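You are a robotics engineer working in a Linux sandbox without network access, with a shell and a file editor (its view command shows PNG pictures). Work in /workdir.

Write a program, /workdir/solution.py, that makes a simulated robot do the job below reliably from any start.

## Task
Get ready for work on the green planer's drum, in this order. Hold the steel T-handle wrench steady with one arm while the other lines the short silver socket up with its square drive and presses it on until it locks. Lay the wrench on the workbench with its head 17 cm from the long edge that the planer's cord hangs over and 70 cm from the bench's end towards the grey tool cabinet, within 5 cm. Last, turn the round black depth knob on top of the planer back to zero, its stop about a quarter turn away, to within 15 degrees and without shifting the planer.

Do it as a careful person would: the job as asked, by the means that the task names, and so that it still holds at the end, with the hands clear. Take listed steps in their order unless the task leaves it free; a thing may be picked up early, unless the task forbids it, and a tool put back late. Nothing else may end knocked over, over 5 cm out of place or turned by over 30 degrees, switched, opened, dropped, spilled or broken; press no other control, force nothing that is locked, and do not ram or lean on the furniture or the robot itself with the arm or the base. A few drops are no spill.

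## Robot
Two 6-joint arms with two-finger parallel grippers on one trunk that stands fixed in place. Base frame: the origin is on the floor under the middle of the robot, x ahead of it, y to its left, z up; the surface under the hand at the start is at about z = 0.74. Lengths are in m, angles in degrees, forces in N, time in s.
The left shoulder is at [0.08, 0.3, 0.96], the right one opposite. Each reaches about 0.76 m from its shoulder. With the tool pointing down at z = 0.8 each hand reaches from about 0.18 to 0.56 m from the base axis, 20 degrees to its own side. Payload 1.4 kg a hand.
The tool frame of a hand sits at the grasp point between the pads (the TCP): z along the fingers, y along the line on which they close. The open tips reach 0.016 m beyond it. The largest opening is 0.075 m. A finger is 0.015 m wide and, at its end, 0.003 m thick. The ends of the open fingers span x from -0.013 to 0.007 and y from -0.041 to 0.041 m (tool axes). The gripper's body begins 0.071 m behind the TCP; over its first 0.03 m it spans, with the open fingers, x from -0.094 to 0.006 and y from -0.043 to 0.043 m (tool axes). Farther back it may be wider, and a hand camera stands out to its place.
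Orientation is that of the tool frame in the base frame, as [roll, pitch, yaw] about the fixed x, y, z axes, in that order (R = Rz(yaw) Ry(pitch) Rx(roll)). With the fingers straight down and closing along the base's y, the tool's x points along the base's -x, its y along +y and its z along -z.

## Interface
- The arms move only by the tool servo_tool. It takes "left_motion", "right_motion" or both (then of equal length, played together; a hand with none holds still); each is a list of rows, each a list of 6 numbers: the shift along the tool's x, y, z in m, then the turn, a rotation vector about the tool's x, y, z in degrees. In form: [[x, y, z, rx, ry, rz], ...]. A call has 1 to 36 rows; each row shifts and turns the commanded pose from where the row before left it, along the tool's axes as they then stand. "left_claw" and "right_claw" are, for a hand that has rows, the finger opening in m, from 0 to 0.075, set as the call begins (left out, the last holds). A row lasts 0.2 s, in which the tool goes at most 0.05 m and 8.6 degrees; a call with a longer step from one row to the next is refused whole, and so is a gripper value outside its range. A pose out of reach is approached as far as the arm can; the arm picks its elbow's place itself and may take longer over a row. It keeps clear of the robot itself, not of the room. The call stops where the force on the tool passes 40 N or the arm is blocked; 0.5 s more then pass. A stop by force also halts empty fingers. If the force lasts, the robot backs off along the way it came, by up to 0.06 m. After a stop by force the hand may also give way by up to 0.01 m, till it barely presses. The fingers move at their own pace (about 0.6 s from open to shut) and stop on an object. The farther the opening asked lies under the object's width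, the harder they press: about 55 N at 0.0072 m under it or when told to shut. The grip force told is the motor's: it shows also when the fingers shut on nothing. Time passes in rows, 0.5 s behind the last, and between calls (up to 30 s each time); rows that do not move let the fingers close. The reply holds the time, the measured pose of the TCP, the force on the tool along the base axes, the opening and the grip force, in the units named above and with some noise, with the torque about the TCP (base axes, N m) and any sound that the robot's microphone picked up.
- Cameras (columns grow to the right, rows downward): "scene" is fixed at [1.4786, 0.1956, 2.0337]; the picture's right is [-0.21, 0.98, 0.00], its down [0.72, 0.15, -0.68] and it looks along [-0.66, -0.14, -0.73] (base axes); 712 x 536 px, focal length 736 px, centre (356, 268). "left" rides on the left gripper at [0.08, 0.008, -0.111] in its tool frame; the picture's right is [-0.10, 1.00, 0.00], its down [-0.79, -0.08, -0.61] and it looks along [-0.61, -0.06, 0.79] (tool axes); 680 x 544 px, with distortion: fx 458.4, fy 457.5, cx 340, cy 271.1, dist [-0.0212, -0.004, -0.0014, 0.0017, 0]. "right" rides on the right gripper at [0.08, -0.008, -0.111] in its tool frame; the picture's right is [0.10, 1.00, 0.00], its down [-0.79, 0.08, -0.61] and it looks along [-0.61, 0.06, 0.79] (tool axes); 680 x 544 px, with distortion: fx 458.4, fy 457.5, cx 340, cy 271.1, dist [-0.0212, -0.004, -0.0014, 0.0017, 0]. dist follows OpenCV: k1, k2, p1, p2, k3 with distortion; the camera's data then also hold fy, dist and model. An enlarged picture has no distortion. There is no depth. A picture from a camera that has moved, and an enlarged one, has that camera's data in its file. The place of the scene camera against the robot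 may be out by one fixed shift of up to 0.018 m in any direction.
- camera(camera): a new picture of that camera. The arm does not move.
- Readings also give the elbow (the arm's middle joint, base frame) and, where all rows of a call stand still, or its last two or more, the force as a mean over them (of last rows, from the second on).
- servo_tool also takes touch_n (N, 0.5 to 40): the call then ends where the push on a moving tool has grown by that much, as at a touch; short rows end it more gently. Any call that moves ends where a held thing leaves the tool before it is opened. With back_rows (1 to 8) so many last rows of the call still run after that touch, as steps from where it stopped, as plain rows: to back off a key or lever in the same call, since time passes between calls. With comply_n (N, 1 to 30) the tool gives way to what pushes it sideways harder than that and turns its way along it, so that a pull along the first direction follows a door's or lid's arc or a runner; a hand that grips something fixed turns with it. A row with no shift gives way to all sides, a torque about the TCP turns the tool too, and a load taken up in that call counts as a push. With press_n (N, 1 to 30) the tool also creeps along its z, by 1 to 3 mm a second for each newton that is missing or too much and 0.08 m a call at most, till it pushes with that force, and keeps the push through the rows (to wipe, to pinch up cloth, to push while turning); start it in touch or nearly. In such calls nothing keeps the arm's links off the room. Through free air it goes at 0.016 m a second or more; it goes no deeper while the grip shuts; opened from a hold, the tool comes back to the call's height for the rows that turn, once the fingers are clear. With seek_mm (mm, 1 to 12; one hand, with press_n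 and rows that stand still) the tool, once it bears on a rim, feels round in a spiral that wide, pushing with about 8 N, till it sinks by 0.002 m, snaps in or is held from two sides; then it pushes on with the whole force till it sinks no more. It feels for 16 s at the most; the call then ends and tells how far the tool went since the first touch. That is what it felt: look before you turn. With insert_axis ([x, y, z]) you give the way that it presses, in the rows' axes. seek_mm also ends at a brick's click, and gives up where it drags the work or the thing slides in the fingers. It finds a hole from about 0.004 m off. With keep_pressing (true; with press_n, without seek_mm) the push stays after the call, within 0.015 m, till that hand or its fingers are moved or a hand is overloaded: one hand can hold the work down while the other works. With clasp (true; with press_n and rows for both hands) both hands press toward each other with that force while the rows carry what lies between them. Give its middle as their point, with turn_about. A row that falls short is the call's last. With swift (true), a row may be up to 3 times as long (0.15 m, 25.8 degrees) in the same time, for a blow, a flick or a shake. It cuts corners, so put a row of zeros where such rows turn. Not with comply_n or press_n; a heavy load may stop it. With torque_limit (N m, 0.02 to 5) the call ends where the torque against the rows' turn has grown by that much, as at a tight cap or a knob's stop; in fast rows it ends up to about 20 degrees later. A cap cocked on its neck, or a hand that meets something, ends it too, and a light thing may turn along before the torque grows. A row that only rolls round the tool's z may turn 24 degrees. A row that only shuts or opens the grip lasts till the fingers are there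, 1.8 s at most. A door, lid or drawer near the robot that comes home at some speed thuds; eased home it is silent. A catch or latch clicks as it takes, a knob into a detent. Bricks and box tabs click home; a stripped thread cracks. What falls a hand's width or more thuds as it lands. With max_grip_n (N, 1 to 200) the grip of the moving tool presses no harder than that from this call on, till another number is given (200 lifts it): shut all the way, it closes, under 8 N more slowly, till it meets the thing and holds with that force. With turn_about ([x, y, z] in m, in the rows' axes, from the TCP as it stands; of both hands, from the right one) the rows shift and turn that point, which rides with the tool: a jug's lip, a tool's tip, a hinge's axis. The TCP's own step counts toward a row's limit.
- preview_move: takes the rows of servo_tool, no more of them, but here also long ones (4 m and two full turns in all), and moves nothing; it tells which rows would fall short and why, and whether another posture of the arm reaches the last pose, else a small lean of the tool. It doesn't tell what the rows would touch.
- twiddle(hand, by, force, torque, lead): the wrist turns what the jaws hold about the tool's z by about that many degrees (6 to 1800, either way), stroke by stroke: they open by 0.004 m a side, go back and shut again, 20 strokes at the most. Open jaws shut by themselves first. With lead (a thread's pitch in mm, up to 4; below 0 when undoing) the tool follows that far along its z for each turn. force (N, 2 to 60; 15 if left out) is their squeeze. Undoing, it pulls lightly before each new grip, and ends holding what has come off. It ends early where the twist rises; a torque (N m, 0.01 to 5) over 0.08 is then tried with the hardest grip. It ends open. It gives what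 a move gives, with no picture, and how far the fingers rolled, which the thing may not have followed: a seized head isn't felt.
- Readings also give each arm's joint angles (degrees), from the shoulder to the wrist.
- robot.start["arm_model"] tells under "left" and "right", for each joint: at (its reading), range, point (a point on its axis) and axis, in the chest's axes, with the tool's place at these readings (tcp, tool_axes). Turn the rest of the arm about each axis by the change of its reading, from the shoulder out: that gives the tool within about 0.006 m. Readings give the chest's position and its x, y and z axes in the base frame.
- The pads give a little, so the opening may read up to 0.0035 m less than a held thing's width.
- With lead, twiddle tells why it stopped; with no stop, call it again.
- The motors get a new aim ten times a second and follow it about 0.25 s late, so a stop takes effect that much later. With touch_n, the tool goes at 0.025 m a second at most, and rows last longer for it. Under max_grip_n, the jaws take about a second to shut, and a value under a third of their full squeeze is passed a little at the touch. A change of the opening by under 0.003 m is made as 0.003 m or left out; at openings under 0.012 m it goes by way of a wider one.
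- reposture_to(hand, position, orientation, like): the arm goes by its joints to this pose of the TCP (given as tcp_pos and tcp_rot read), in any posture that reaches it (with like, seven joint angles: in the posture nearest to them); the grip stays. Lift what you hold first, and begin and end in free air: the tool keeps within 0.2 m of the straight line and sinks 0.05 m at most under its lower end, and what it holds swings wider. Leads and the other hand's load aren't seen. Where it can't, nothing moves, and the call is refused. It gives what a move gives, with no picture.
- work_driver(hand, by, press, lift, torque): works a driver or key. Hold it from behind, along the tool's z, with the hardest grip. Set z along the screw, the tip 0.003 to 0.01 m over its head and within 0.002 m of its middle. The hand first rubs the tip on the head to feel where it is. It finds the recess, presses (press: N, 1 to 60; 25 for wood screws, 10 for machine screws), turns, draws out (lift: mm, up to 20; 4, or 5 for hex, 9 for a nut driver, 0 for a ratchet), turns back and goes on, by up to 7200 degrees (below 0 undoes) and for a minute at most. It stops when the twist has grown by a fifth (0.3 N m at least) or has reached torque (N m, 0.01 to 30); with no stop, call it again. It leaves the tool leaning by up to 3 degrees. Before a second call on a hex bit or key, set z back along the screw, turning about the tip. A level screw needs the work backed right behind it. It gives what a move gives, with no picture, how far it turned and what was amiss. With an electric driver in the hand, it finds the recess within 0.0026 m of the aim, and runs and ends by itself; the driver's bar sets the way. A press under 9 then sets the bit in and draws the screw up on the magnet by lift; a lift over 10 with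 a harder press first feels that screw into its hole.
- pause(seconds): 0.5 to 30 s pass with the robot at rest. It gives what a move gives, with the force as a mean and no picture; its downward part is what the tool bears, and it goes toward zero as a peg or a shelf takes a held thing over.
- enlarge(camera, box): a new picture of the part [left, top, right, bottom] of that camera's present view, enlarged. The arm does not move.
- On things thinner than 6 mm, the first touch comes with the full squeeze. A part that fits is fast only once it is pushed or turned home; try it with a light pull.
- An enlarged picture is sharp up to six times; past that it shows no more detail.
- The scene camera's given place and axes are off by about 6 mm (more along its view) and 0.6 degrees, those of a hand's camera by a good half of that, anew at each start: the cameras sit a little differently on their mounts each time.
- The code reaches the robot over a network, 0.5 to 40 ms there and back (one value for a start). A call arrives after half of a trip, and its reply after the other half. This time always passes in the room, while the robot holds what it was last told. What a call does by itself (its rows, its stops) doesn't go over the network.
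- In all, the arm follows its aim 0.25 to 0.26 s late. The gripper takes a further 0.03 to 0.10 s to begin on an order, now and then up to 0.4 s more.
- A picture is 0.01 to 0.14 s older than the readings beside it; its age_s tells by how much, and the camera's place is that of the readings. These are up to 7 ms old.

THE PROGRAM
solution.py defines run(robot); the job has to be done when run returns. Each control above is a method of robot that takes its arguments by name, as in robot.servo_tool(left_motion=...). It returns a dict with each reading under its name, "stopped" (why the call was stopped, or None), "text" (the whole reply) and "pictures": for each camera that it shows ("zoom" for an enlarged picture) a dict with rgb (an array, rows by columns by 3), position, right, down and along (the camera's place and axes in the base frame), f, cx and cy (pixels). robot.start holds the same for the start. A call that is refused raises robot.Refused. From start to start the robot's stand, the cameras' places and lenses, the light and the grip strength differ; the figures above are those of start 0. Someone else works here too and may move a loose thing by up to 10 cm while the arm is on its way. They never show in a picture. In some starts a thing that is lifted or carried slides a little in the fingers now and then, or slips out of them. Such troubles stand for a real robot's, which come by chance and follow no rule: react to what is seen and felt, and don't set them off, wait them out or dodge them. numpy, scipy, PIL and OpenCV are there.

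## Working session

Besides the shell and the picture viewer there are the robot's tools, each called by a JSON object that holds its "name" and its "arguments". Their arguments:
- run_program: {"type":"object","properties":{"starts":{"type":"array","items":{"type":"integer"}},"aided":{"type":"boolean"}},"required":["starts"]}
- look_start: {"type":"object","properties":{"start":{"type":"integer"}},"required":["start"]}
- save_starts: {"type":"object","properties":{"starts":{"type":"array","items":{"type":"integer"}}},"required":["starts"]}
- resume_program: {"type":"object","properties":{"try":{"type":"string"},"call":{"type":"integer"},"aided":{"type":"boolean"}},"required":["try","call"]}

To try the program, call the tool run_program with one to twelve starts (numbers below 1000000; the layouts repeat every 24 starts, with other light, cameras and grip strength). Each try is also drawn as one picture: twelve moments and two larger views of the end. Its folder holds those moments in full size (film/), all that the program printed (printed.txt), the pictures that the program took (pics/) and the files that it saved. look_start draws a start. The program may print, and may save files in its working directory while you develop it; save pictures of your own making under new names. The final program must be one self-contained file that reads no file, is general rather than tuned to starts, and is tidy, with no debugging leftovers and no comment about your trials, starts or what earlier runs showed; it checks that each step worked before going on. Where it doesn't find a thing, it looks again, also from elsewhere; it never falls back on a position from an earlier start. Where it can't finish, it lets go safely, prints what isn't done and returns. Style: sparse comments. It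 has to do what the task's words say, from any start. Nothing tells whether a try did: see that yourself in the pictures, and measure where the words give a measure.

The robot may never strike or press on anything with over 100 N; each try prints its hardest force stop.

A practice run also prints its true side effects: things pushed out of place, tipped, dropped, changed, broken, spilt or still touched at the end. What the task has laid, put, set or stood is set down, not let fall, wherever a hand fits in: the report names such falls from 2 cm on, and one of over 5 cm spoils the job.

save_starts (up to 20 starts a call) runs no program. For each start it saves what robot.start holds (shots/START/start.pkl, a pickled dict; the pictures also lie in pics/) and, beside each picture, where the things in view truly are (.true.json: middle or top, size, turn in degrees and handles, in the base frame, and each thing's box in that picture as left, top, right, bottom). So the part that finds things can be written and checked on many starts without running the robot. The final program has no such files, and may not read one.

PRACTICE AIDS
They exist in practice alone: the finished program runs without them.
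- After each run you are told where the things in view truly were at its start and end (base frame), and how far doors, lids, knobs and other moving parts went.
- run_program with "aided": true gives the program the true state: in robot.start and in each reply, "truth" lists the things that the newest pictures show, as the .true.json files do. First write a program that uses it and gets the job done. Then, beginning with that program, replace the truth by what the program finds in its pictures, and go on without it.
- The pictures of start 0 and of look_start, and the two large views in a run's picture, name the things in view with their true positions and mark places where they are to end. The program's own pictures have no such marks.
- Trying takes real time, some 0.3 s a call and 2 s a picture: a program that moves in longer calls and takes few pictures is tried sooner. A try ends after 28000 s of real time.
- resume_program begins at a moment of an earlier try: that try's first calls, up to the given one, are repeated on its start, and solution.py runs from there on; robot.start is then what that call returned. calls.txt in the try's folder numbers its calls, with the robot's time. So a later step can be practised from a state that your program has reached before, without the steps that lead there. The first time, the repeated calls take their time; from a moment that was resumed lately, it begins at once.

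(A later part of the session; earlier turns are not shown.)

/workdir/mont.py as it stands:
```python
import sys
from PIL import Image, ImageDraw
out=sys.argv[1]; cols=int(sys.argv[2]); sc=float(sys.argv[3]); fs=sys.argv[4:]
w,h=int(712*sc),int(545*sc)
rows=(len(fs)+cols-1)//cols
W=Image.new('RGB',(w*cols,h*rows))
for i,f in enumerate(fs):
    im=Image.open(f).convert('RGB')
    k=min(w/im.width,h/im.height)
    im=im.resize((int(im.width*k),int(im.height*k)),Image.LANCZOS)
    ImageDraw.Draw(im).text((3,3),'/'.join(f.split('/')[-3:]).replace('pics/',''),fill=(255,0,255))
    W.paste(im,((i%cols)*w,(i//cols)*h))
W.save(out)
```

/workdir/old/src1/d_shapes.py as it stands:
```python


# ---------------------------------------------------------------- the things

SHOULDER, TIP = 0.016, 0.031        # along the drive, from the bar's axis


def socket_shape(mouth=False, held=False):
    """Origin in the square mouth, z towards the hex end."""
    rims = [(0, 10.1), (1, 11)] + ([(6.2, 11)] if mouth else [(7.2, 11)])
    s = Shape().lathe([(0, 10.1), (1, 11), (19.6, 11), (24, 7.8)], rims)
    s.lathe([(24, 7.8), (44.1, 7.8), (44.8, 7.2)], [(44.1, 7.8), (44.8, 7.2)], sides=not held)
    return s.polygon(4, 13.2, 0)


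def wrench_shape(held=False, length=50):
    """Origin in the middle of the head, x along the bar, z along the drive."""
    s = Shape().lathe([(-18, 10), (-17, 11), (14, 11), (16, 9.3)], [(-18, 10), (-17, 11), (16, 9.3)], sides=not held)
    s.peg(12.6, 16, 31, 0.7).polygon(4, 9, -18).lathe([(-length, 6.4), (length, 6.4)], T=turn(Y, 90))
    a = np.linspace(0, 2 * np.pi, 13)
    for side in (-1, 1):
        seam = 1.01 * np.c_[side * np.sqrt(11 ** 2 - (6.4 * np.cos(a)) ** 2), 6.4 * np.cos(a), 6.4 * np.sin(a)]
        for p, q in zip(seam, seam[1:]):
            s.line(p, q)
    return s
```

{"name": "run_program", "arguments": {"starts": [16,17,36,40], "aided": true}}

```text
start 16: the program ran to its end; ended at 15 s after 8 calls; force stops 0; side effects: none; picture: runs/025_start16/film.png
truly, at the start (base frame, m): sliding t-handle middle [0.493, -0.107, 0.781], turned -45.0 degrees; workbench middle top [0.5, 0.08, 0.74], turned -90.0 degrees; planer depth knob middle [0.583, 0.272, 0.814], turned to 90.0 degrees (shut 0.0, open 240.0); ten millimetre socket middle [0.42, -0.25, 0.762], turned -90.0 degrees; try square middle [0.331, 0.434, 0.744], turned 48.0 degrees; planer front shoe middle [0.583, 0.278, 0.744], slid to 0.0007 (shut 0.0, open 0.002); t-handle bar middle [0.493, -0.104, 0.788], slid to -0.0 (shut 0.115, open -0.111); electric planer middle [0.575, 0.408, 0.813], turned -89.0 degrees; steel parts dish middle [0.5, -0.1, 0.761], turned -90.0 degrees; wax tin lid middle [0.5, -0.6, 0.767], turned -90.0 degrees; wax tin middle [0.5, -0.6, 0.755], turned -90.0 degrees; clamp bolt middle [0.648, 0.099, 0.745], turned -64.0 degrees
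truly, at the end (base frame, m): sliding t-handle middle [0.493, -0.107, 0.781], turned -45.0 degrees; workbench middle top [0.5, 0.08, 0.74], turned -90.0 degrees; planer depth knob middle [0.583, 0.272, 0.814], turned to 90.0 degrees (shut 0.0, open 240.0); try square middle [0.331, 0.434, 0.744], turned 48.0 degrees; planer front shoe middle [0.583, 0.278, 0.744], slid to 0.0007 (shut 0.0, open 0.002); electric planer middle [0.575, 0.408, 0.813], turned -89.0 degrees; wax tin lid middle [0.5, -0.6, 0.767], turned -90.0 degrees; wax tin middle [0.5, -0.6, 0.755], turned -90.0 degrees; clamp bolt middle [0.648, 0.099, 0.745], turned -64.0 degrees; ten millimetre socket middle [0.42, -0.25, 0.762], turned -90.0 degrees; t-handle bar middle [0.493, -0.104, 0.788], slid to -0.0 (shut 0.115, open -0.111); steel parts dish middle [0.5, -0.1, 0.761], turned -90.0 degrees
truly, parts that move: planer depth knob turns from 0 (shut) to 240 (open) degrees: 90 at the start, 90 to 90 on the way, 90 at the end; planer front shoe slides from 0 (shut) to 2 (open) mm: 0.7 at the start, 0.7 to 0.7 on the way, 0.7 at the end; t-handle bar slides from 115 (shut) to -111 (open) mm: -0 at the start, -0 to -0 on the way, -0 at the end

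start 17: the program ran to its end; ended at 15 s after 8 calls; force stops 0; side effects: none; picture: runs/025_start17/film.png
truly, at the start (base frame, m): sliding t-handle middle [0.493, -0.107, 0.781], turned -45.0 degrees; workbench middle top [0.5, 0.08, 0.74], turned -90.0 degrees; planer depth knob middle [0.583, 0.272, 0.814], turned to 90.0 degrees (shut 0.0, open 240.0); ten millimetre socket middle [0.42, -0.25, 0.762], turned -90.0 degrees; try square middle [0.331, 0.434, 0.744], turned 48.0 degrees; planer front shoe middle [0.583, 0.278, 0.744], slid to 0.0007 (shut 0.0, open 0.002); electric planer middle [0.575, 0.408, 0.813], turned -89.0 degrees; t-handle bar middle [0.493, -0.104, 0.788], slid to -0.0 (shut 0.115, open -0.111); steel parts dish middle [0.5, -0.1, 0.761], turned -90.0 degrees; wax tin lid middle [0.5, -0.6, 0.767], turned -90.0 degrees; wax tin middle [0.5, -0.6, 0.755], turned -90.0 degrees; clamp bolt middle [0.648, 0.099, 0.745], turned -64.0 degrees
truly, at the end (base frame, m): sliding t-handle middle [0.493, -0.107, 0.781], turned -45.0 degrees; workbench middle top [0.5, 0.08, 0.74], turned -90.0 degrees; planer depth knob middle [0.583, 0.272, 0.814], turned to 90.0 degrees (shut 0.0, open 240.0); try square middle [0.331, 0.434, 0.744], turned 48.0 degrees; planer front shoe middle [0.583, 0.278, 0.744], slid to 0.0007 (shut 0.0, open 0.002); electric planer middle [0.575, 0.408, 0.813], turned -89.0 degrees; wax tin lid middle [0.5, -0.6, 0.767], turned -90.0 degrees; wax tin middle [0.5, -0.6, 0.755], turned -90.0 degrees; clamp bolt middle [0.648, 0.099, 0.745], turned -64.0 degrees; t-handle bar middle [0.493, -0.104, 0.788], slid to -0.0 (shut 0.115, open -0.111); ten millimetre socket middle [0.42,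 -0.25, 0.762], turned -90.0 degrees; steel parts dish middle [0.5, -0.1, 0.761], turned -90.0 degrees
truly, parts that move: planer depth knob turns from 0 (shut) to 240 (open) degrees: 90 at the start, 90 to 90 on the way, 90 at the end; planer front shoe slides from 0 (shut) to 2 (open) mm: 0.7 at the start, 0.7 to 0.7 on the way, 0.7 at the end; t-handle bar slides from 115 (shut) to -111 (open) mm: -0 at the start, -0 to -0 on the way, -0 at the end

start 36: the program ran to its end; ended at 15 s after 8 calls; force stops 0; side effects: none; picture: runs/025_start36/film.png
truly, at the start (base frame, m): sliding t-handle middle [0.493, -0.107, 0.781], turned -45.0 degrees; workbench middle top [0.5, 0.08, 0.74], turned -90.0 degrees; planer depth knob middle [0.583, 0.272, 0.814], turned to 90.0 degrees (shut 0.0, open 240.0); ten millimetre socket middle [0.42, -0.25, 0.762], turned -90.0 degrees; try square middle [0.331, 0.434, 0.744], turned 48.0 degrees; planer front shoe middle [0.583, 0.278, 0.744], slid to 0.0007 (shut 0.0, open 0.002); t-handle bar middle [0.493, -0.104, 0.788], slid to -0.0 (shut 0.115, open -0.111); electric planer middle [0.575, 0.408, 0.813], turned -89.0 degrees; steel parts dish middle [0.5, -0.1, 0.761], turned -90.0 degrees; wax tin lid middle [0.5, -0.6, 0.767], turned -90.0 degrees; wax tin middle [0.5, -0.6, 0.755], turned -90.0 degrees; clamp bolt middle [0.648, 0.099, 0.745], turned -64.0 degrees
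truly, at the end (base frame, m): sliding t-handle middle [0.493, -0.107, 0.781], turned -45.0 degrees; workbench middle top [0.5, 0.08, 0.74], turned -90.0 degrees; planer depth knob middle [0.583, 0.272, 0.814], turned to 90.0 degrees (shut 0.0, open 240.0); try square middle [0.331, 0.434, 0.744], turned 48.0 degrees; wax tin lid middle [0.5, -0.6, 0.767], turned -90.0 degrees; wax tin middle [0.5, -0.6, 0.755], turned -90.0 degrees; planer front shoe middle [0.583, 0.278, 0.744], slid to 0.0007 (shut 0.0, open 0.002); electric planer middle [0.575, 0.408, 0.813], turned -89.0 degrees; clamp bolt middle [0.648, 0.099, 0.745], turned -64.0 degrees; ten millimetre socket middle [0.42, -0.25, 0.762], turned -90.0 degrees; t-handle bar middle [0.493, -0.104, 0.788], slid to -0.0 (shut 0.115, open -0.111); steel parts dish middle [0.5, -0.1, 0.761], turned -90.0 degrees
truly, parts that move: planer depth knob turns from 0 (shut) to 240 (open) degrees: 90 at the start, 90 to 90 on the way, 90 at the end; planer front shoe slides from 0 (shut) to 2 (open) mm: 0.7 at the start, 0.7 to 0.7 on the way, 0.7 at the end; t-handle bar slides from 115 (shut) to -111 (open) mm: -0 at the start, -0 to -0 on the way, -0 at the end

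start 40: the program ran to its end; ended at 15 s after 8 calls; force stops 0; side effects: none; picture: runs/025_start40/film.png
truly, at the start (base frame, m): sliding t-handle middle [0.493, -0.107, 0.781], turned -45.0 degrees; workbench middle top [0.5, 0.08, 0.74], turned -90.0 degrees; planer depth knob middle [0.583, 0.272, 0.814], turned to 90.0 degrees (shut 0.0, open 240.0); ten millimetre socket middle [0.42, -0.25, 0.762], turned -90.0 degrees; try square middle [0.331, 0.434, 0.744], turned 48.0 degrees; t-handle bar middle [0.493, -0.104, 0.788], slid to -0.0 (shut 0.115, open -0.111); planer front shoe middle [0.583, 0.278, 0.744], slid to 0.0007 (shut 0.0, open 0.002); electric planer middle [0.575, 0.408, 0.813], turned -89.0 degrees; steel parts dish middle [0.5, -0.1, 0.761], turned -90.0 degrees; wax tin lid middle [0.5, -0.6, 0.767], turned -90.0 degrees; wax tin middle [0.5, -0.6, 0.755], turned -90.0 degrees; clamp bolt middle [0.648, 0.099, 0.745], turned -64.0 degrees
truly, at the end (base frame, m): sliding t-handle middle [0.493, -0.107, 0.781], turned -45.0 degrees; workbench middle top [0.5, 0.08, 0.74], turned -90.0 degrees; planer depth knob middle [0.583, 0.272, 0.814], turned to 90.0 degrees (shut 0.0, open 240.0); wax tin lid middle [0.5, -0.6, 0.767], turned -90.0 degrees; wax tin middle [0.5, -0.6, 0.755], turned -90.0 degrees; try square middle [0.331, 0.434, 0.744], turned 48.0 degrees; planer front shoe middle [0.583, 0.278, 0.744], slid to 0.0007 (shut 0.0, open 0.002); electric planer middle [0.575, 0.408, 0.813], turned -89.0 degrees; clamp bolt middle [0.648, 0.099, 0.745], turned -64.0 degrees; ten millimetre socket middle [0.42, -0.25, 0.762], turned -90.0 degrees; t-handle bar middle [0.493, -0.104, 0.788], slid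 to -0.0 (shut 0.115, open -0.111); steel parts dish middle [0.5, -0.1, 0.761], turned -90.0 degrees
truly, parts that move: planer depth knob turns from 0 (shut) to 240 (open) degrees: 90 at the start, 90 to 90 on the way, 90 at the end; t-handle bar slides from 115 (shut) to -111 (open) mm: -0 at the start, -0 to -0 on the way, -0 at the end; planer front shoe slides from 0 (shut) to 2 (open) mm: 0.7 at the start, 0.7 to 0.7 on the way, 0.7 at the end
```

```bash
cd /workdir; python mont.py view/a.png 4 0.6 $(for s in 16 17 36 40; do ls runs/025_start$s/pics/*_scene.png | tail -1; done) $(for k in 1 2 3; do for s in 16 17 36 40; do ls runs/025_start$s/pics/*_zoom.png | sed -n ${k}p; done; done)
```

```text
(no output)
```

View /workdir/view/a.png

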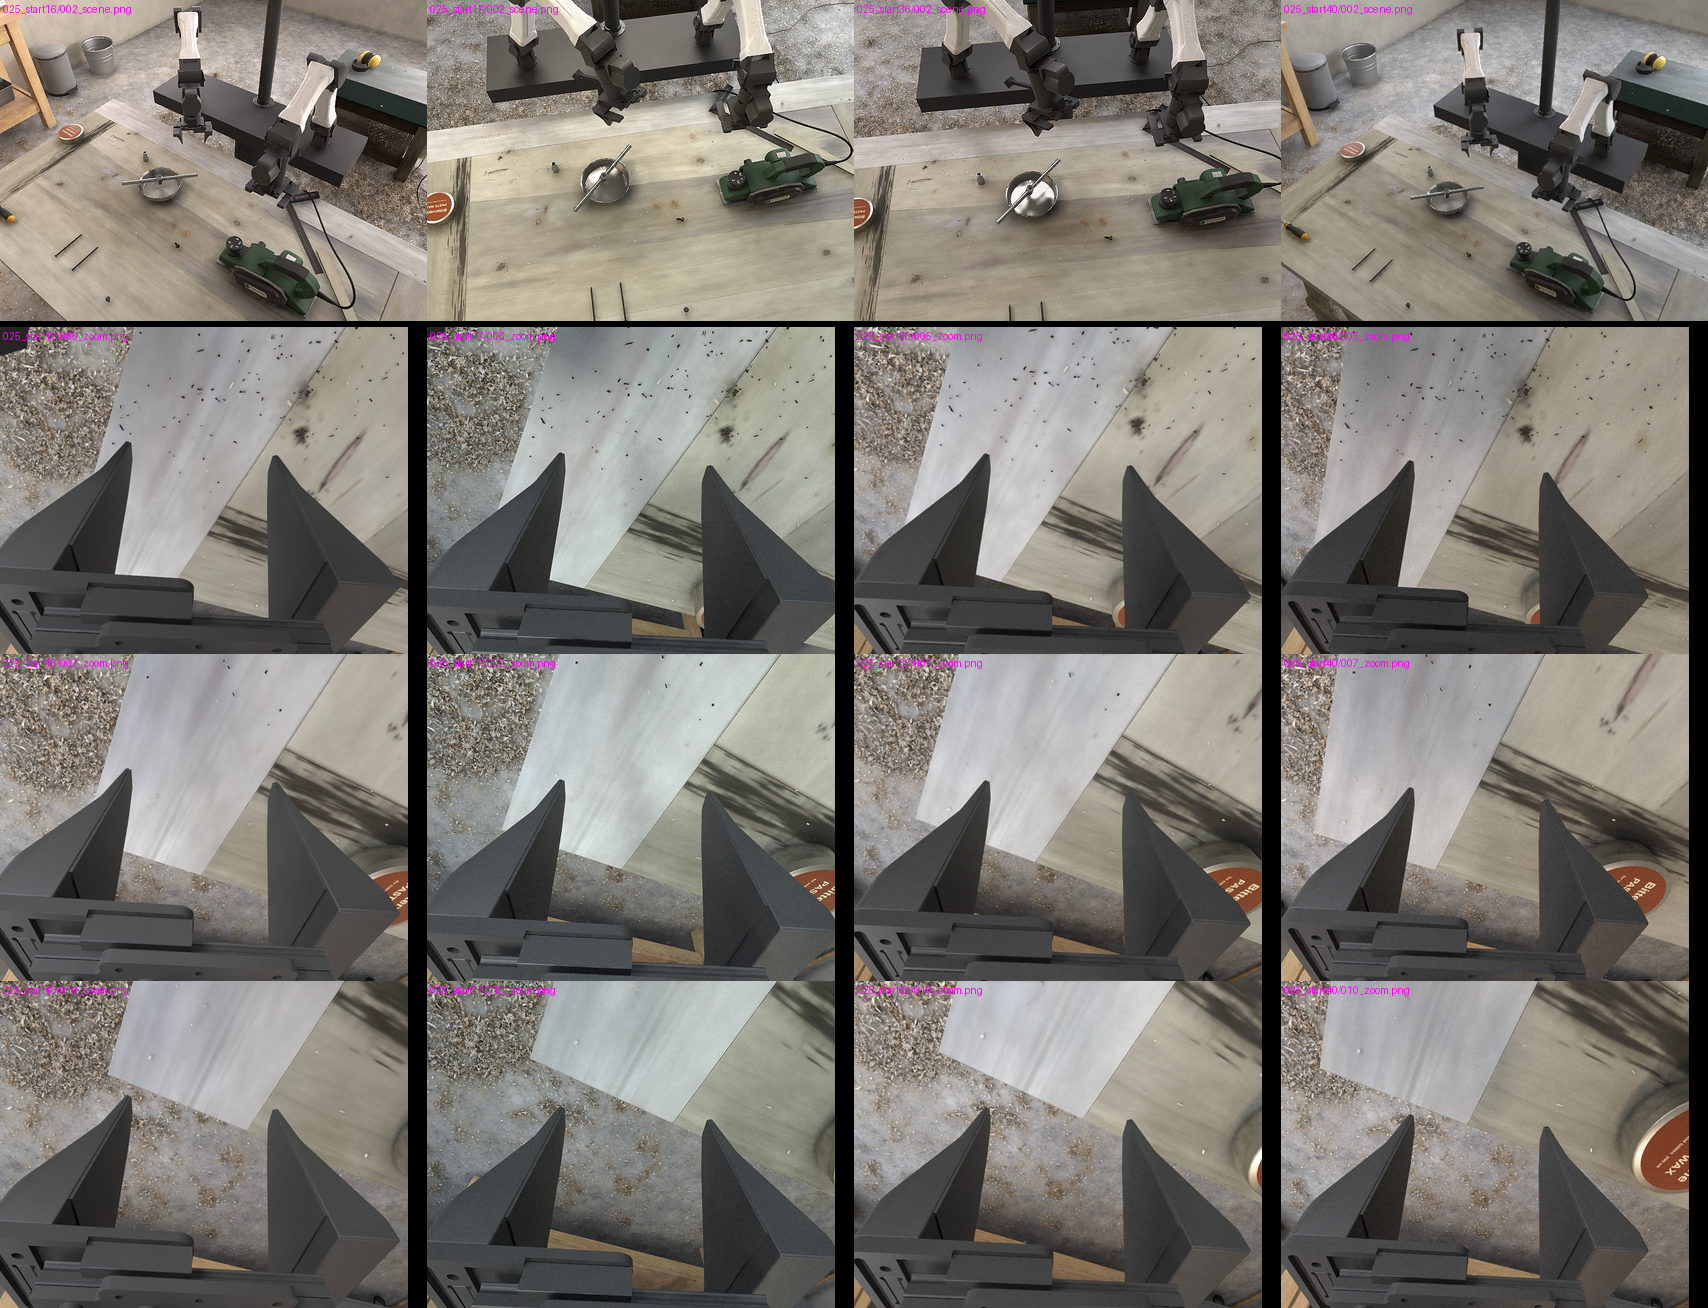

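```bash
cd /workdir; wc -l src/*.py; cat mk.sh; cat src/a_geom.py src/b_body.py
```

```text
  125 src/a_geom.py
  141 src/b_body.py
  277 src/c_vision.py
   47 src/d_shapes.py
   97 src/dev_log.py
  102 src/e_bench.py
  415 src/f_job.py
   12 src/x_exp1.py
   19 src/x_exp2.py
   16 src/x_exp3.py
   16 src/x_exp4.py
   16 src/x_main.py
   65 src/x_res.py
 1348 total
cd /workdir; cat src/a_geom.py src/b_body.py src/c_vision.py src/d_shapes.py src/e_bench.py src/f_job.py src/dev_log.py src/${1:-x_main}.py > solution.py; python -m py_compile solution.py
import cv2
import numpy as np
from scipy.ndimage import gaussian_filter1d, maximum_filter, uniform_filter1d
from scipy.spatial import ConvexHull
from scipy.spatial.transform import Rotation

X, Y, Z = np.eye(3)
RAD = np.pi / 180
SIDE = {"left": 1, "right": -1}
OTHER = {"left": "right", "right": "left"}


# ---------------------------------------------------------------- geometry

def unit(v):
    v = np.asarray(v, float)
    return v / (np.linalg.norm(v, axis=-1, keepdims=True) + 1e-12)


def pose(R=np.eye(3), p=(0, 0, 0)):
    T = np.eye(4)
    T[:3, :3], T[:3, 3] = R, p
    return T


def shift(*p):
    return pose(p=p if len(p) == 3 else p[0])


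def turn(axis, degrees):
    return pose(cv2.Rodrigues(unit(axis) * degrees * RAD)[0])


def inv(T):
    return pose(T[:3, :3].T, -T[:3, :3].T @ T[:3, 3])


def apply(T, points):
    return np.asarray(points, float) @ T[:3, :3].T + T[:3, 3]


def frame(p, z, x):
    z = unit(z)
    x = unit(x - z * (x @ z))
    return pose(np.c_[x, np.cross(z, x), z], p)


def rotvec(T):
    return Rotation.from_matrix(T[:3, :3]).as_rotvec() / RAD


def twist(T):
    """Shift in m and rotation vector in degrees."""
    return np.r_[T[:3, 3], rotvec(T)]


def untwist(v):
    return pose(cv2.Rodrigues(np.asarray(v[3:6], float) * RAD)[0], v[:3])


def gap(A, B):
    v = twist(inv(A) @ B)
    return np.linalg.norm(v[:3]), np.linalg.norm(v[3:])


def blend(A, B, t):
    return A @ untwist(t * twist(inv(A) @ B))


def wrap(angle, period=360):
    return (angle + period / 2) % period - period / 2


def heading(v):
    return np.arctan2(v[1], v[0]) / RAD


def level(degrees):
    return np.array([np.cos(degrees * RAD), np.sin(degrees * RAD), 0])


# ---------------------------------------------------------------- arm kinematics

UPPER, FORE, FORE_BEND, LINK = 0.264, 0.2523, 13.75, 0.074
WRIST_TO_TCP = np.array([0.0442, 0, 0.1665])
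Q_LOW = np.array([-148, -88, 20, -88, -88, -118])
Q_HIGH = np.array([148, 118, 175, 88, 88, 118])


def arm_root(hand):
    return np.array([0.06, 0.3 * SIDE[hand], 0.96])


def arm_chain(hand, q):
    """Tool pose, a point on each joint's axis, and the axes."""
    out, across = level(q[0]), level(q[0] + 90)
    points = [arm_root(hand), arm_root(hand) + 0.02 * out]
    pitch = q[1] + q[2] + q[3]
    for length, a in ((UPPER, q[1]), (FORE, q[1] + q[2] - FORE_BEND), (LINK, pitch)):
        points.append(points[-1] + length * (np.sin(a * RAD) * out + np.cos(a * RAD) * Z))
    wrist = shift(points[-1]) @ turn(Z, q[0]) @ turn(Y, pitch) @ turn(X, q[4])
    axes = [Z, across, across, across, wrist[:3, 0], wrist[:3, 2]]
    return wrist @ turn(Z, q[5]) @ shift(WRIST_TO_TCP), np.array(points + points[-1:]), np.array(axes)


def joints_for(hand, T):
    """Joint angles for a tool pose, and the degrees left to the nearest limit."""
    w = apply(T, -WRIST_TO_TCP) - arm_root(hand)
    yaw = heading(w)
    M = turn(Z, -yaw)[:3, :3] @ T[:3, :3]
    pitch = np.arctan2(M[0, 2], M[2, 2]) % (2 * np.pi)
    r = np.hypot(w[0], w[1]) - 0.02 - LINK * np.sin(pitch)
    h = w[2] - LINK * np.cos(pitch)
    span = np.hypot(r, h)
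    bend = np.arccos(np.clip((span ** 2 - UPPER ** 2 - FORE ** 2) / (2 * UPPER * FORE), -1, 1))
    lift = np.arctan2(r, h) - np.arctan2(FORE * np.sin(bend), UPPER + FORE * np.cos(bend))
    q = np.array([0, lift, bend, pitch - lift - bend, -np.arcsin(np.clip(M[1, 2], -1, 1)),
                  np.arctan2(M[1, 0], M[1, 1])]) / RAD + [yaw, 0, FORE_BEND, -FORE_BEND, 0, 0]
    spare = min((q - Q_LOW).min(), (Q_HIGH - q).min()) - 1000 * max(0, span - UPPER - FORE)
    return q, spare


def tool_pose(reply, hand):
    R = Rotation.from_euler("xyz", reply[hand + "_tcp_rot"], degrees=True).as_matrix()
    return pose(R, reply[hand + "_tcp_pos"])


# ---------------------------------------------------------------- moving

STIFFNESS = np.array([80, 80, 80, 20, 20, 10]) * RAD    # N m per degree
STICTION = np.array([0.25, 0.75, 0.4, 0.45, 0.3, 0.25])  # degrees by which a joint trails its aim
OPEN = 0.075


class Trouble(Exception):
    pass


def eased(n):
    t = np.arange(1, n + 1) / n
    return t * t * (3 - 2 * t)


def yielding(hand, q, force, point):
    """Degrees by which the joints' aims must lead so that a point of the tool exerts a force."""
    T, points, axes = arm_chain(hand, q)
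    return (axes * np.cross(apply(T, point) - points, force)).sum(1) / STIFFNESS


def rows_for(A, B, pace):
    distance, angle = gap(A, B)
    return int(3 + 2 * min(distance / 0.01, 1) + max(distance / 0.03, angle / 5.5) / pace)


class Body:
    """Both arms. Their soft joints rest off their aims, so the aims lead the wanted poses by friction and load."""

    def __init__(self, robot):
        self.robot, self.reply = robot, robot.start
        self.aim = {h: self.tool(h) for h in SIDE}
        self.want, self.home = dict(self.aim), dict(self.aim)
        self.rest = {h: self.joints(h) for h in SIDE}
        self.trim = {h: np.zeros(6) for h in SIDE}
        self.lead = {h: np.zeros(6) for h in SIDE}
        self.load = {h: (0, np.zeros(3)) for h in SIDE}
        self.heard = ""
        self.views = {c: View(p) for c, p in robot.start["pictures"].items()}
        self.mount = {h: inv(self.tool(h)) @ self.views[h].T for h in SIDE}

    def tool(self, hand):
        return tool_pose(self.reply, hand)

    def joints(self, hand):
        return joints_for(hand, self.tool(hand))[0]

    def width(self, hand):
        return self.reply[hand + "_grip_width"]

    def play(self, aims, **options):
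        """Runs the hands through equally long lists of joint aims."""
        poses = {h: [self.aim[h]] + [arm_chain(h, q)[0] for q in path] for h, path in aims.items()}
        rows = {h: [] for h in aims}
        for i in range(len(next(iter(aims.values())))):
            n = 1 + int(max(np.max(np.divide(gap(p[i], p[i + 1]), (0.049, 8.5))) for p in poses.values()))
            for h, p in poses.items():
                parts = [blend(p[i], p[i + 1], k / n) for k in range(n + 1)]
                rows[h] += [twist(inv(a) @ b).tolist() for a, b in zip(parts, parts[1:])]
        for i in range(0, len(next(iter(rows.values()))), 36):
            self.reply = self.robot.servo_tool(**{h + "_motion": r[i:i + 36] for h, r in rows.items()}, **options)
            self.heard += str(self.reply.get("heard") or "")
            if self.reply["stopped"]:
                for h in aims:
                    self.aim[h] = self.want[h] = self.tool(h)
                    self.rest[h] = self.joints(h)
                raise Trouble("a move was stopped: " + str(self.reply["stopped"]))
        self.aim.update({h: p[-1] for h, p in poses.items()})

    def follow(self, paths, pushes=None, **options):
        """Takes the hands through equally long lists of poses. pushes: for each pose, a force and its tool point."""
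        aims = {}
        for h, path in paths.items():
            aims[h] = []
            weight, centre = self.load[h]
            for i, T in enumerate(path):
                q, spare = joints_for(h, T)
                if spare < 0:
                    raise Trouble("a pose is out of reach")
                q = q + self.trim[h] + yielding(h, q, weight * Z, centre) + (yielding(h, q, *pushes[h][i]) if pushes else 0)
                self.lead[h] = np.clip(self.lead[h] + np.clip((q - self.rest[h]) / 0.1, -1.2, 1.2), -1, 1)
                self.rest[h] = q
                aims[h].append(q + STICTION * self.lead[h])
            aims[h] += [aims[h][-1], self.rest[h] + STICTION * self.lead[h] / 2]
            self.want[h] = path[-1]
        self.play(aims, **options)

    def move(self, hand, *poses, pace=1.0, claw=None, about=np.eye(4)):
        """Straight moves of a frame that rides with the tool; poses are those of the tool."""
        path, last = [], self.want[hand]
        for T in poses:
            path += [blend(last @ about, T @ about, t) @ inv(about) for t in eased(rows_for(last, T, pace))]
            last = T
        self.follow({hand: path}, **({} if claw is None else {hand + "_claw": claw}))

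    def swing(self, hand, T, claw=None):
        """A move by the joints, for large turns of the wrist."""
        a, b = joints_for(hand, self.want[hand])[0], joints_for(hand, T)[0]
        n = max(rows_for(self.want[hand], T, 1.0), int(np.abs(b - a).max() / 6))
        path = [arm_chain(hand, a + t * (b - a))[0] for t in eased(n)]
        self.follow({hand: path}, **({} if claw is None else {hand + "_claw": claw}))

    def settle(self, hand):
        """Trims the aims until the free hand rests where it is wanted."""
        for _ in range(3):
            distance, angle = gap(self.tool(hand), self.want[hand])
            if distance < 0.0025 and angle < 1.2:
                break
            q = joints_for(hand, self.want[hand])[0]
            step = 0.75 * np.clip(q - self.joints(hand), -2, 2)
            self.trim[hand] += step
            self.follow({hand: [arm_chain(hand, q - (1 - t) * step)[0] for t in (0.1, 0.3, 0.55, 0.8, 1)]})

    def claw(self, hand, width, force=200):
        self.play({hand: [joints_for(hand, self.aim[hand])[0]] * 5}, max_grip_n=force, **{hand + "_claw": width})

    def lower(self, hand, T):
        """Goes down to about pose T, until the bench bears what the hand holds."""
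        for depth in np.arange(-0.004, 0.05, 0.006):
            self.move(hand, shift(0, 0, -depth) @ T, pace=0.4)
            if self.tool(hand)[2, 3] - self.want[hand][2, 3] > 0.004:
                return
        raise Trouble("the bench was not felt")

    def camera_pose(self, camera):
        return self.tool(camera) @ self.mount[camera] if camera in SIDE else self.views[camera].T

    def look(self, camera, points, margin):
        """An enlarged view that holds the points, with a margin in m around them."""
        whole = self.views[camera]
        whole.T = self.camera_pose(camera)
        pixels = whole.project(points)
        r = margin * whole.f / np.linalg.norm(np.asarray(points) - whole.T[:3, 3], axis=1, keepdims=True)
        low, high = (pixels - r).min(0), (pixels + r).max(0)
        half = np.clip(((high - low) / whole.size).max(), 1 / 6, 1) * whole.size / 2
        middle = np.clip((low + high) / 2, half, whole.size - half)
        box = np.r_[middle - half, middle + half].round().astype(int).tolist()
        return View(self.robot.enlarge(camera=camera, box=box)["pictures"]["zoom"])
```

```bash
cd /workdir; cat src/c_vision.py src/d_shapes.py
```

```text
# ---------------------------------------------------------------- edge models

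MM = 0.001


def hull(points):
    return np.unique(ConvexHull(points).equations.round(6), axis=0)


def moved_hull(T, planes):
    normals = planes[:, :3] @ T[:3, :3].T
    return np.c_[normals, planes[:, 3] - normals @ T[:3, 3]]


def hidden(points, eye, hulls):
    out = np.zeros(len(points), bool)
    for planes in hulls:
        depth = -(points @ planes[:, :3].T + planes[:, 3] + 0.00008)
        rate = (eye - points) @ planes[:, :3].T
        t = depth / np.where(abs(rate) < 1e-12, 1e-12, rate)
        enter = np.where(rate < 0, t, 0).max(1)
        out |= np.maximum(enter, 0) < np.minimum(np.where(rate >= 0, t, 1).min(1), 1)
    return out


class Shape:
    """Outline and crease edges of a rigid thing. Sizes are given in mm."""

    def __init__(self):
        self.cones, self.rings, self.lines, self.fillets, self.hulls = [], [], [], [], []

    def lathe(self, profile, rims=(), T=np.eye(4), sides=True):
        """A convex body of revolution from (z, radius) pairs."""
        profile = np.array(profile) * MM
        self.cones += [(T, a, b) for a, b in zip(profile, profile[1:]) if sides]
        self.rings += [(T, z * MM, r * MM) for z, r in rims]
        a = np.arange(32) * np.pi / 16
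        self.hulls.append(hull(apply(T, [(r * np.cos(t), r * np.sin(t), z) for z, r in profile for t in a])))
        return self

    def line(self, a, b):
        self.lines.append((np.array(a) * MM, np.array(b) * MM))
        return self

    def polygon(self, sides, across, z, start=0):
        r = across / 2 / np.cos(np.pi / sides)
        corners = [r * level(start + (i + 0.5) * 360 / sides) + z * Z for i in range(sides + 1)]
        for a, b in zip(corners, corners[1:]):
            self.line(a, b)
        return self

    def peg(self, across, z0, z1, rounding):
        """A square peg with rounded edges."""
        h, r, corners = (across / 2 - rounding) * MM, rounding * MM, []
        for a in range(0, 360, 90):
            u, v = level(a), level(a + 90)
            foot, tip = h * (u + v) + z0 * MM * Z, h * (u + v) + (z1 * MM - r) * Z
            self.fillets += [(foot, tip, u, v, r), (tip - 2 * h * v, tip, u, Z, r)]
            corners += [foot + r * u, foot + r * v, tip + r * u, tip + r * v, tip + r * Z]
        self.hulls.append(hull(corners))
        return self.polygon(4, across, z0)

    def edges(self, eye, spacing, covers=()):
        """Points and directions along the edges that show from the eye."""
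        points, tangents, lines = [], [], list(self.lines)
        for T, (z0, r0), (z1, r1) in self.cones:
            c = (eye - T[:3, 3]) @ T[:3, :3]
            k = (r0 + (r1 - r0) / (z1 - z0) * (c[2] - z0)) / np.hypot(c[0], c[1])
            if abs(k) < 0.95:
                for side in (-1, 1):
                    u = level(heading(c) + side * np.arccos(k) / RAD)
                    lines.append(apply(T, [r0 * u + z0 * Z, r1 * u + z1 * Z]))
        for a, b, u, v, r in self.fillets:
            n = unit(np.cross(b - a, eye - a))
            n = n * np.sign(n @ (u + v)) if (n @ u) * (n @ v) > 0 else unit(u + v)
            lines.append((a + r * n, b + r * n))
        for a, b in lines:
            n = int(np.linalg.norm(b - a) / spacing + 0.3)
            points.append(a + (b - a) * ((np.arange(n) + 0.5) / max(n, 1))[:, None])
            tangents.append(np.tile(unit(b - a), (n, 1)))
        for T, z, r in self.rings:
            a = np.linspace(0, 2 * np.pi, max(12, int(2 * np.pi * r / spacing)), endpoint=False)
            points.append(apply(T, np.c_[r * np.cos(a), r * np.sin(a), 0 * a + z]))
            tangents.append(np.c_[-np.sin(a), np.cos(a), 0 * a] @ T[:3, :3].T)
        points, tangents = np.vstack(points), np.vstack(tangents)
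        facing = np.linalg.norm(np.cross(tangents, unit(eye - points)), axis=1)
        keep = ~hidden(points, eye, self.hulls + list(covers)) & (facing > 0.3)
        return points[keep], tangents[keep]


# ---------------------------------------------------------------- pictures and model fitting

BINS = 12


class View:
    """An undistorted picture with its camera's pose."""

    def __init__(self, picture, correction=np.eye(4)):
        self.f, self.centre = picture["f"], np.array([picture["cx"], picture["cy"]]) - 0.5
        self.T = frame(picture["position"], picture["along"], np.array(picture["right"])) @ correction
        self.rgb = np.ascontiguousarray(picture["rgb"], np.uint8)
        self.size = np.array(self.rgb.shape[1::-1])
        mix = np.array([[0.3, 0.55, 0.15], [0.6, -0.6, 0], [0.3, 0.3, -0.6]], np.float32)
        self.tones = cv2.transform(22 * np.sqrt(self.rgb.astype(np.float32) + 8), mix)
        self.covers, self.blurred, self.maps = [], {}, {}

    def project(self, points):
        c = (np.asarray(points) - self.T[:3, 3]) @ self.T[:3, :3]
        return self.f * c[..., :2] / np.maximum(c[..., 2:], 1e-3) + self.centre

    def ray(self, pixel):
        return self.T[:3, :3] @ unit(np.r_[(np.asarray(pixel) - self.centre) / self.f, 1])

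    def on_level(self, pixel, z):
        ray = self.ray(pixel)
        return self.T[:3, 3] + ray * (z - self.T[2, 3]) / ray[2]

    def holds(self, pixels, border=0):
        return np.all((pixels > border) & (pixels < self.size - 1 - border), axis=-1)

    def sample(self, image, pixels):
        p = np.asarray(pixels, np.float32)
        flat = p.reshape(len(p), -1, 2)
        out = cv2.remap(image, flat[..., 0], flat[..., 1], cv2.INTER_LINEAR, borderMode=cv2.BORDER_REPLICATE)
        return out.reshape(p.shape[:-1] + image.shape[2:])

    def smooth(self, step):
        """The picture at a coarser scale, and the slope that its grain alone makes."""
        if step not in self.blurred:
            image = cv2.GaussianBlur(self.tones, (0, 0), 0.7 * step)
            slope = np.linalg.norm(image[::3, 2 * step::3] - image[::3, :-2 * step:3], axis=2) / 2
            self.blurred[step] = image, np.percentile(slope, 35) + 0.15
        return self.blurred[step]

    def strength(self, pixels, normals, reach, step, length):
        """How clearly an edge runs across each normal, from -reach to reach steps along it."""
        image, grain = self.smooth(step)
        along = normals[:, ::-1] * [1, -1]
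        across = np.arange(-reach - 5, reach + 6) * step
        grid = (pixels[:, None, None] + across[:, None, None] * normals[:, None, None]
                + np.linspace(-0.5, 0.5, 7)[:, None] * length * along[:, None, None])
        line = self.sample(image, grid).mean(2)
        slope = np.linalg.norm(line[:, 2:] - line[:, :-2], axis=2) / 2
        peak = np.maximum(slope - uniform_filter1d(slope, 9, axis=1) - 0.3 * grain, 0)
        top = maximum_filter(peak, (1, 5))
        return (peak / (top + 1.5 * grain))[:, 4:-4]

    def directions(self, step):
        """Maps, one for each direction, of how near an edge is."""
        if step not in self.maps:
            image, grain = self.smooth(step)
            small = image[::step, ::step]
            gx, gy = (cv2.Sobel(small, cv2.CV_32F, a, 1 - a) / 8 for a in (1, 0))
            xx, yy, xy = (gx * gx).sum(2), (gy * gy).sum(2), (gx * gy).sum(2)
            slope = np.sqrt(xx + yy)
            peak = np.maximum(slope - 0.9 * cv2.blur(slope, (5, 5)) - 0.3 * grain, 0)
            peak = peak / (peak + 1.5 * grain)
            angle = np.arctan2(2 * xy, xx - yy) / 2 / RAD
            maps = []
            for i in range(BINS):
                m = peak * np.exp(-(wrap(angle - i * 180 / BINS, 180) / 16) ** 2)
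                m = cv2.GaussianBlur(cv2.dilate(m.astype(np.float32), np.ones((3, 3))), (0, 0), 0.8)
                maps.append(m - 0.6 * cv2.blur(m, (21, 21)))
            self.maps[step] = np.array(maps)
        return self.maps[step]

    def outline(self, shape, T, spacing):
        """Edge points of a shape at pose T: in its frame, in the picture, and their normals there."""
        back = inv(T)
        eye = apply(back, self.T[:3, 3])
        pitch = spacing * np.linalg.norm(eye) / self.f
        points, tangents = shape.edges(eye, pitch, [moved_hull(back, c) for c in self.covers])
        pixels = self.project(apply(T, points))
        along = unit(self.project(apply(T, points + 1e-4 * tangents)) - pixels)
        return points, pixels, along[:, ::-1] * [1, -1]


def scan(view, shape, poses, reach, step, spacing, count, upright=False):
    """Slides each pose across the picture by up to reach (m); gives the best matches with their scores."""
    maps, found = view.directions(step), []
    for T in poses:
        centre = view.project(T[:3, 3])
        distance = np.linalg.norm(T[:3, 3] - view.T[:3, 3])
        r = int(reach * view.f / distance / step) + 1
        _, pixels, normals = view.outline(shape, T, spacing)
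        near = view.holds(pixels, -r * step)
        if near.sum() < 8:
            continue
        total = np.zeros((2 * r + 1, 2 * r + 1), np.float32)
        bins = np.round(np.arctan2(normals[:, 1], normals[:, 0]) * BINS / np.pi).astype(int) % BINS
        for (u, v), b in zip(np.round(pixels[near] / step).astype(int) - r, bins[near]):
            part = maps[b, max(v, 0):max(v + 2 * r + 1, 0), max(u, 0):max(u + 2 * r + 1, 0)]
            total[max(-v, 0):max(-v, 0) + part.shape[0], max(-u, 0):max(-u, 0) + part.shape[1]] += part
        rows, columns = np.nonzero(total == cv2.dilate(total, np.ones((5, 5))))
        for i in np.argsort(-total[rows, columns])[:3]:
            spot = centre + step * np.array([columns[i] - r, rows[i] - r])
            place = view.on_level(spot, T[2, 3]) if upright else view.T[:3, 3] + distance * view.ray(spot)
            found.append((total[rows[i], columns[i]] / near.sum(), pose(T[:3, :3], place)))
    best = []
    for score, T in sorted(found, key=lambda f: -f[0]):
        apart = [np.abs(view.project(apply(T, 0.015 * np.eye(3))) - view.project(apply(U, 0.015 * np.eye(3)))).max()
                 for _, U in best]
        if min(apart, default=np.inf) > 3 * step:
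            best.append((score, T))
        if len(best) == count:
            break
    return best


def edge_terms(view, shape, T, spacing, reach, step):
    """Edge strengths near the shape's outline, and how a small change of pose moves along them."""
    points, pixels, normals = view.outline(shape, T, spacing)
    seen = view.holds(pixels, 3)
    points, pixels, normals = points[seen], pixels[seen], normals[seen]
    if len(points) < 8:
        return np.zeros((8, 6)), np.zeros((8, 2 * reach + 1)), np.zeros((8, 2))
    c = apply(inv(view.T) @ T, points)
    pull = view.f / c[:, 2:] * np.c_[normals, -(normals * c[:, :2]).sum(1) / c[:, 2]] @ (inv(view.T) @ T)[:3, :3]
    J = np.c_[pull, np.cross(points, pull) * RAD] / step
    return J, view.strength(pixels, normals, reach, step, spacing), pixels


class Fit:
    def __init__(self, T, score, information):
        self.T, self.score, self.information = T, score, information


def refine(view, shape, T, prior, spread, spacing=14, steps=(3, 2, 1)):
    """Pulls a pose onto the picture's edges. spread: the prior's deviation along and about the shape's axes."""
    rng, spread = np.random.default_rng(0), np.asarray(spread, float)
    for step in steps:
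        J, strength, _ = edge_terms(view, shape, T, spacing, 7, step)
        offset = twist(inv(prior) @ T)
        root = np.linalg.cholesky(np.linalg.inv(J.T @ J / len(J) / 1.2 ** 2 + np.diag(spread ** -2)))
        best, rows = np.zeros(6), np.arange(len(J))
        for size, blur in ((1.0, 1.0), (0.6, 0.8), (0.35, 0.6), (0.2, 0.5), (0.1, 0.5)):
            table = np.pad(gaussian_filter1d(strength, blur, axis=1), ((0, 0), (1, 2)))
            trials = best + np.r_[np.zeros((1, 6)), size * rng.standard_normal((400, 6)) @ root.T]
            at = np.clip(trials @ J.T + 8, 0, 16)
            i = at.astype(int)
            value = (table[rows, i] * (i + 1 - at) + table[rows, i + 1] * (at - i)).mean(1)
            value -= 0.004 * (((offset + trials) / spread) ** 2).sum(1)
            best = trials[np.argsort(-value)[:6]].mean(0)
        T = T @ untwist(best)
    for _ in range(4):
        J, strength, _ = edge_terms(view, shape, T, spacing, 3, steps[-1])
        rows = np.arange(len(J))
        i = 1 + (strength * np.exp(-np.arange(-3, 4) ** 2 / 10))[:, 1:-1].argmax(1)
        a, b, c = (strength[rows, i + k] for k in (-1, 0, 1))
        miss = i - 3 + np.clip((c - a) / (2 * np.maximum(2 * b - a - c, 1e-3)), -1, 1)
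        weight = b ** 2 / (1 + (miss / 0.8) ** 2)
        information = (J.T * weight) @ J
        offset = twist(inv(prior) @ T)
        T = T @ untwist(np.linalg.solve(information + np.diag(spread ** -2),
                                        (J.T * weight) @ miss - offset / spread ** 2))
    score = np.mean(b * np.exp(-miss ** 2 / 2)) - 0.004 * ((offset / spread) ** 2).sum()
    return Fit(T, score, information)


def search(view, shape, guess, reach, spread, turns=(np.eye(4),), scales=(1,), spins=(0,)):
    """The best fit within reach (m) of a guess, also trying it turned, nearer or farther, and spun in the picture."""
    eye, ray = view.T[:3, 3], guess[:3, 3] - view.T[:3, 3]
    step = int(np.clip(0.5 * MM * view.f / np.linalg.norm(ray), 2, 6))
    poses = [shift(eye + s * ray) @ turn(ray, a) @ pose((guess @ T)[:3, :3]) for T in turns for s in scales for a in spins]
    best = Fit(guess, 0, np.zeros((6, 6)))
    for score, T in scan(view, shape, poses, reach, step, 3 * step, 8):
        fit = refine(view, shape, T, pose(guess[:3, :3], T[:3, 3]), spread, 3 * step, (step, 2, 1))
        fit.score = (fit.score + score) / 2
        best = max(best, fit, key=lambda f: f.score)
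    return best


def tilts(about_x, about_y=(0,), about_z=(0,)):
    return [turn(X, a) @ turn(Y, b) @ turn(Z, c) for a in about_x for b in about_y for c in about_z]


# ---------------------------------------------------------------- the things

BENCH = 0.74
SEAT, TIP = 0.016, 0.031            # along the drive, from the bar's axis
BAR, DISH_RIM, DISH_HEIGHT, KNOB_HEIGHT = 0.125, 0.074, 0.042, 0.096


def socket_shape(mouth=False, held=False):
    """Origin in the square mouth, z towards the hex end."""
    s = Shape().lathe([(0, 9.85), (1, 10.78), (19.3, 10.78), (23.6, 7.68)],
                      [(0, 9.85), (1, 10.78), (6.03 if mouth else 7.13, 10.78)])
    s.lathe([(23.6, 7.68), (43.4, 7.68), (44, 7.06)], [(43.4, 7.68), (44, 7.06)], sides=not held)
    return s.polygon(4, 12.97, 0)


def wrench_shape(held=False, length=50):
    """Origin in the middle of the head, x along the bar, z along the drive."""
    rims = [(-17, 9.8), (-16, 10.77), (15.95, 9.34)]
    s = Shape().lathe(rims[:2] + [(14, 10.77)] + rims[2:], rims, sides=not held)
    s.peg(12.32, 15.95, 30.9, 0.7).polygon(4, 9, -17).lathe([(-length, 6.24), (length, 6.24)], T=turn(Y, 90))
    a = np.linspace(0, 2 * np.pi, 13)
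    for side in (-1, 1) if not held else ():
        seam = 1.01 * np.c_[side * np.sqrt(10.77 ** 2 - (6.24 * np.cos(a)) ** 2), 6.24 * np.cos(a), 6.24 * np.sin(a)]
        for p, q in zip(seam, seam[1:]):
            s.line(p, q)
    return s


def bar_shape():
    ends = [(-BAR / MM, 6.24), (BAR / MM, 6.24)]
    return Shape().lathe(ends, ends, T=turn(Y, 90))


def dish_shape():
    """Origin in the middle of the rim."""
    s = Shape()
    s.rings += [(np.eye(4), 0, DISH_RIM), (np.eye(4), 0, DISH_RIM - 0.002)]
    return s


def knob_shape():
    """Origin in the middle of the top face."""
    s = Shape().lathe([(-22.2, 13.8), (-14.9, 23.6), (-1.9, 23.6), (0, 22.4)], [(0, 22.4), (-1.9, 23.6), (-14.9, 23.6)])
    s.lathe([(-34.8, 13.8), (-22.2, 13.8)], [(-34.8, 13.8)])
    return s.lathe([(-45.6, 21.1), (-37.6, 21.1), (-34.8, 13.8)], [(-37.6, 21.1), (-45.6, 21.1)])
```

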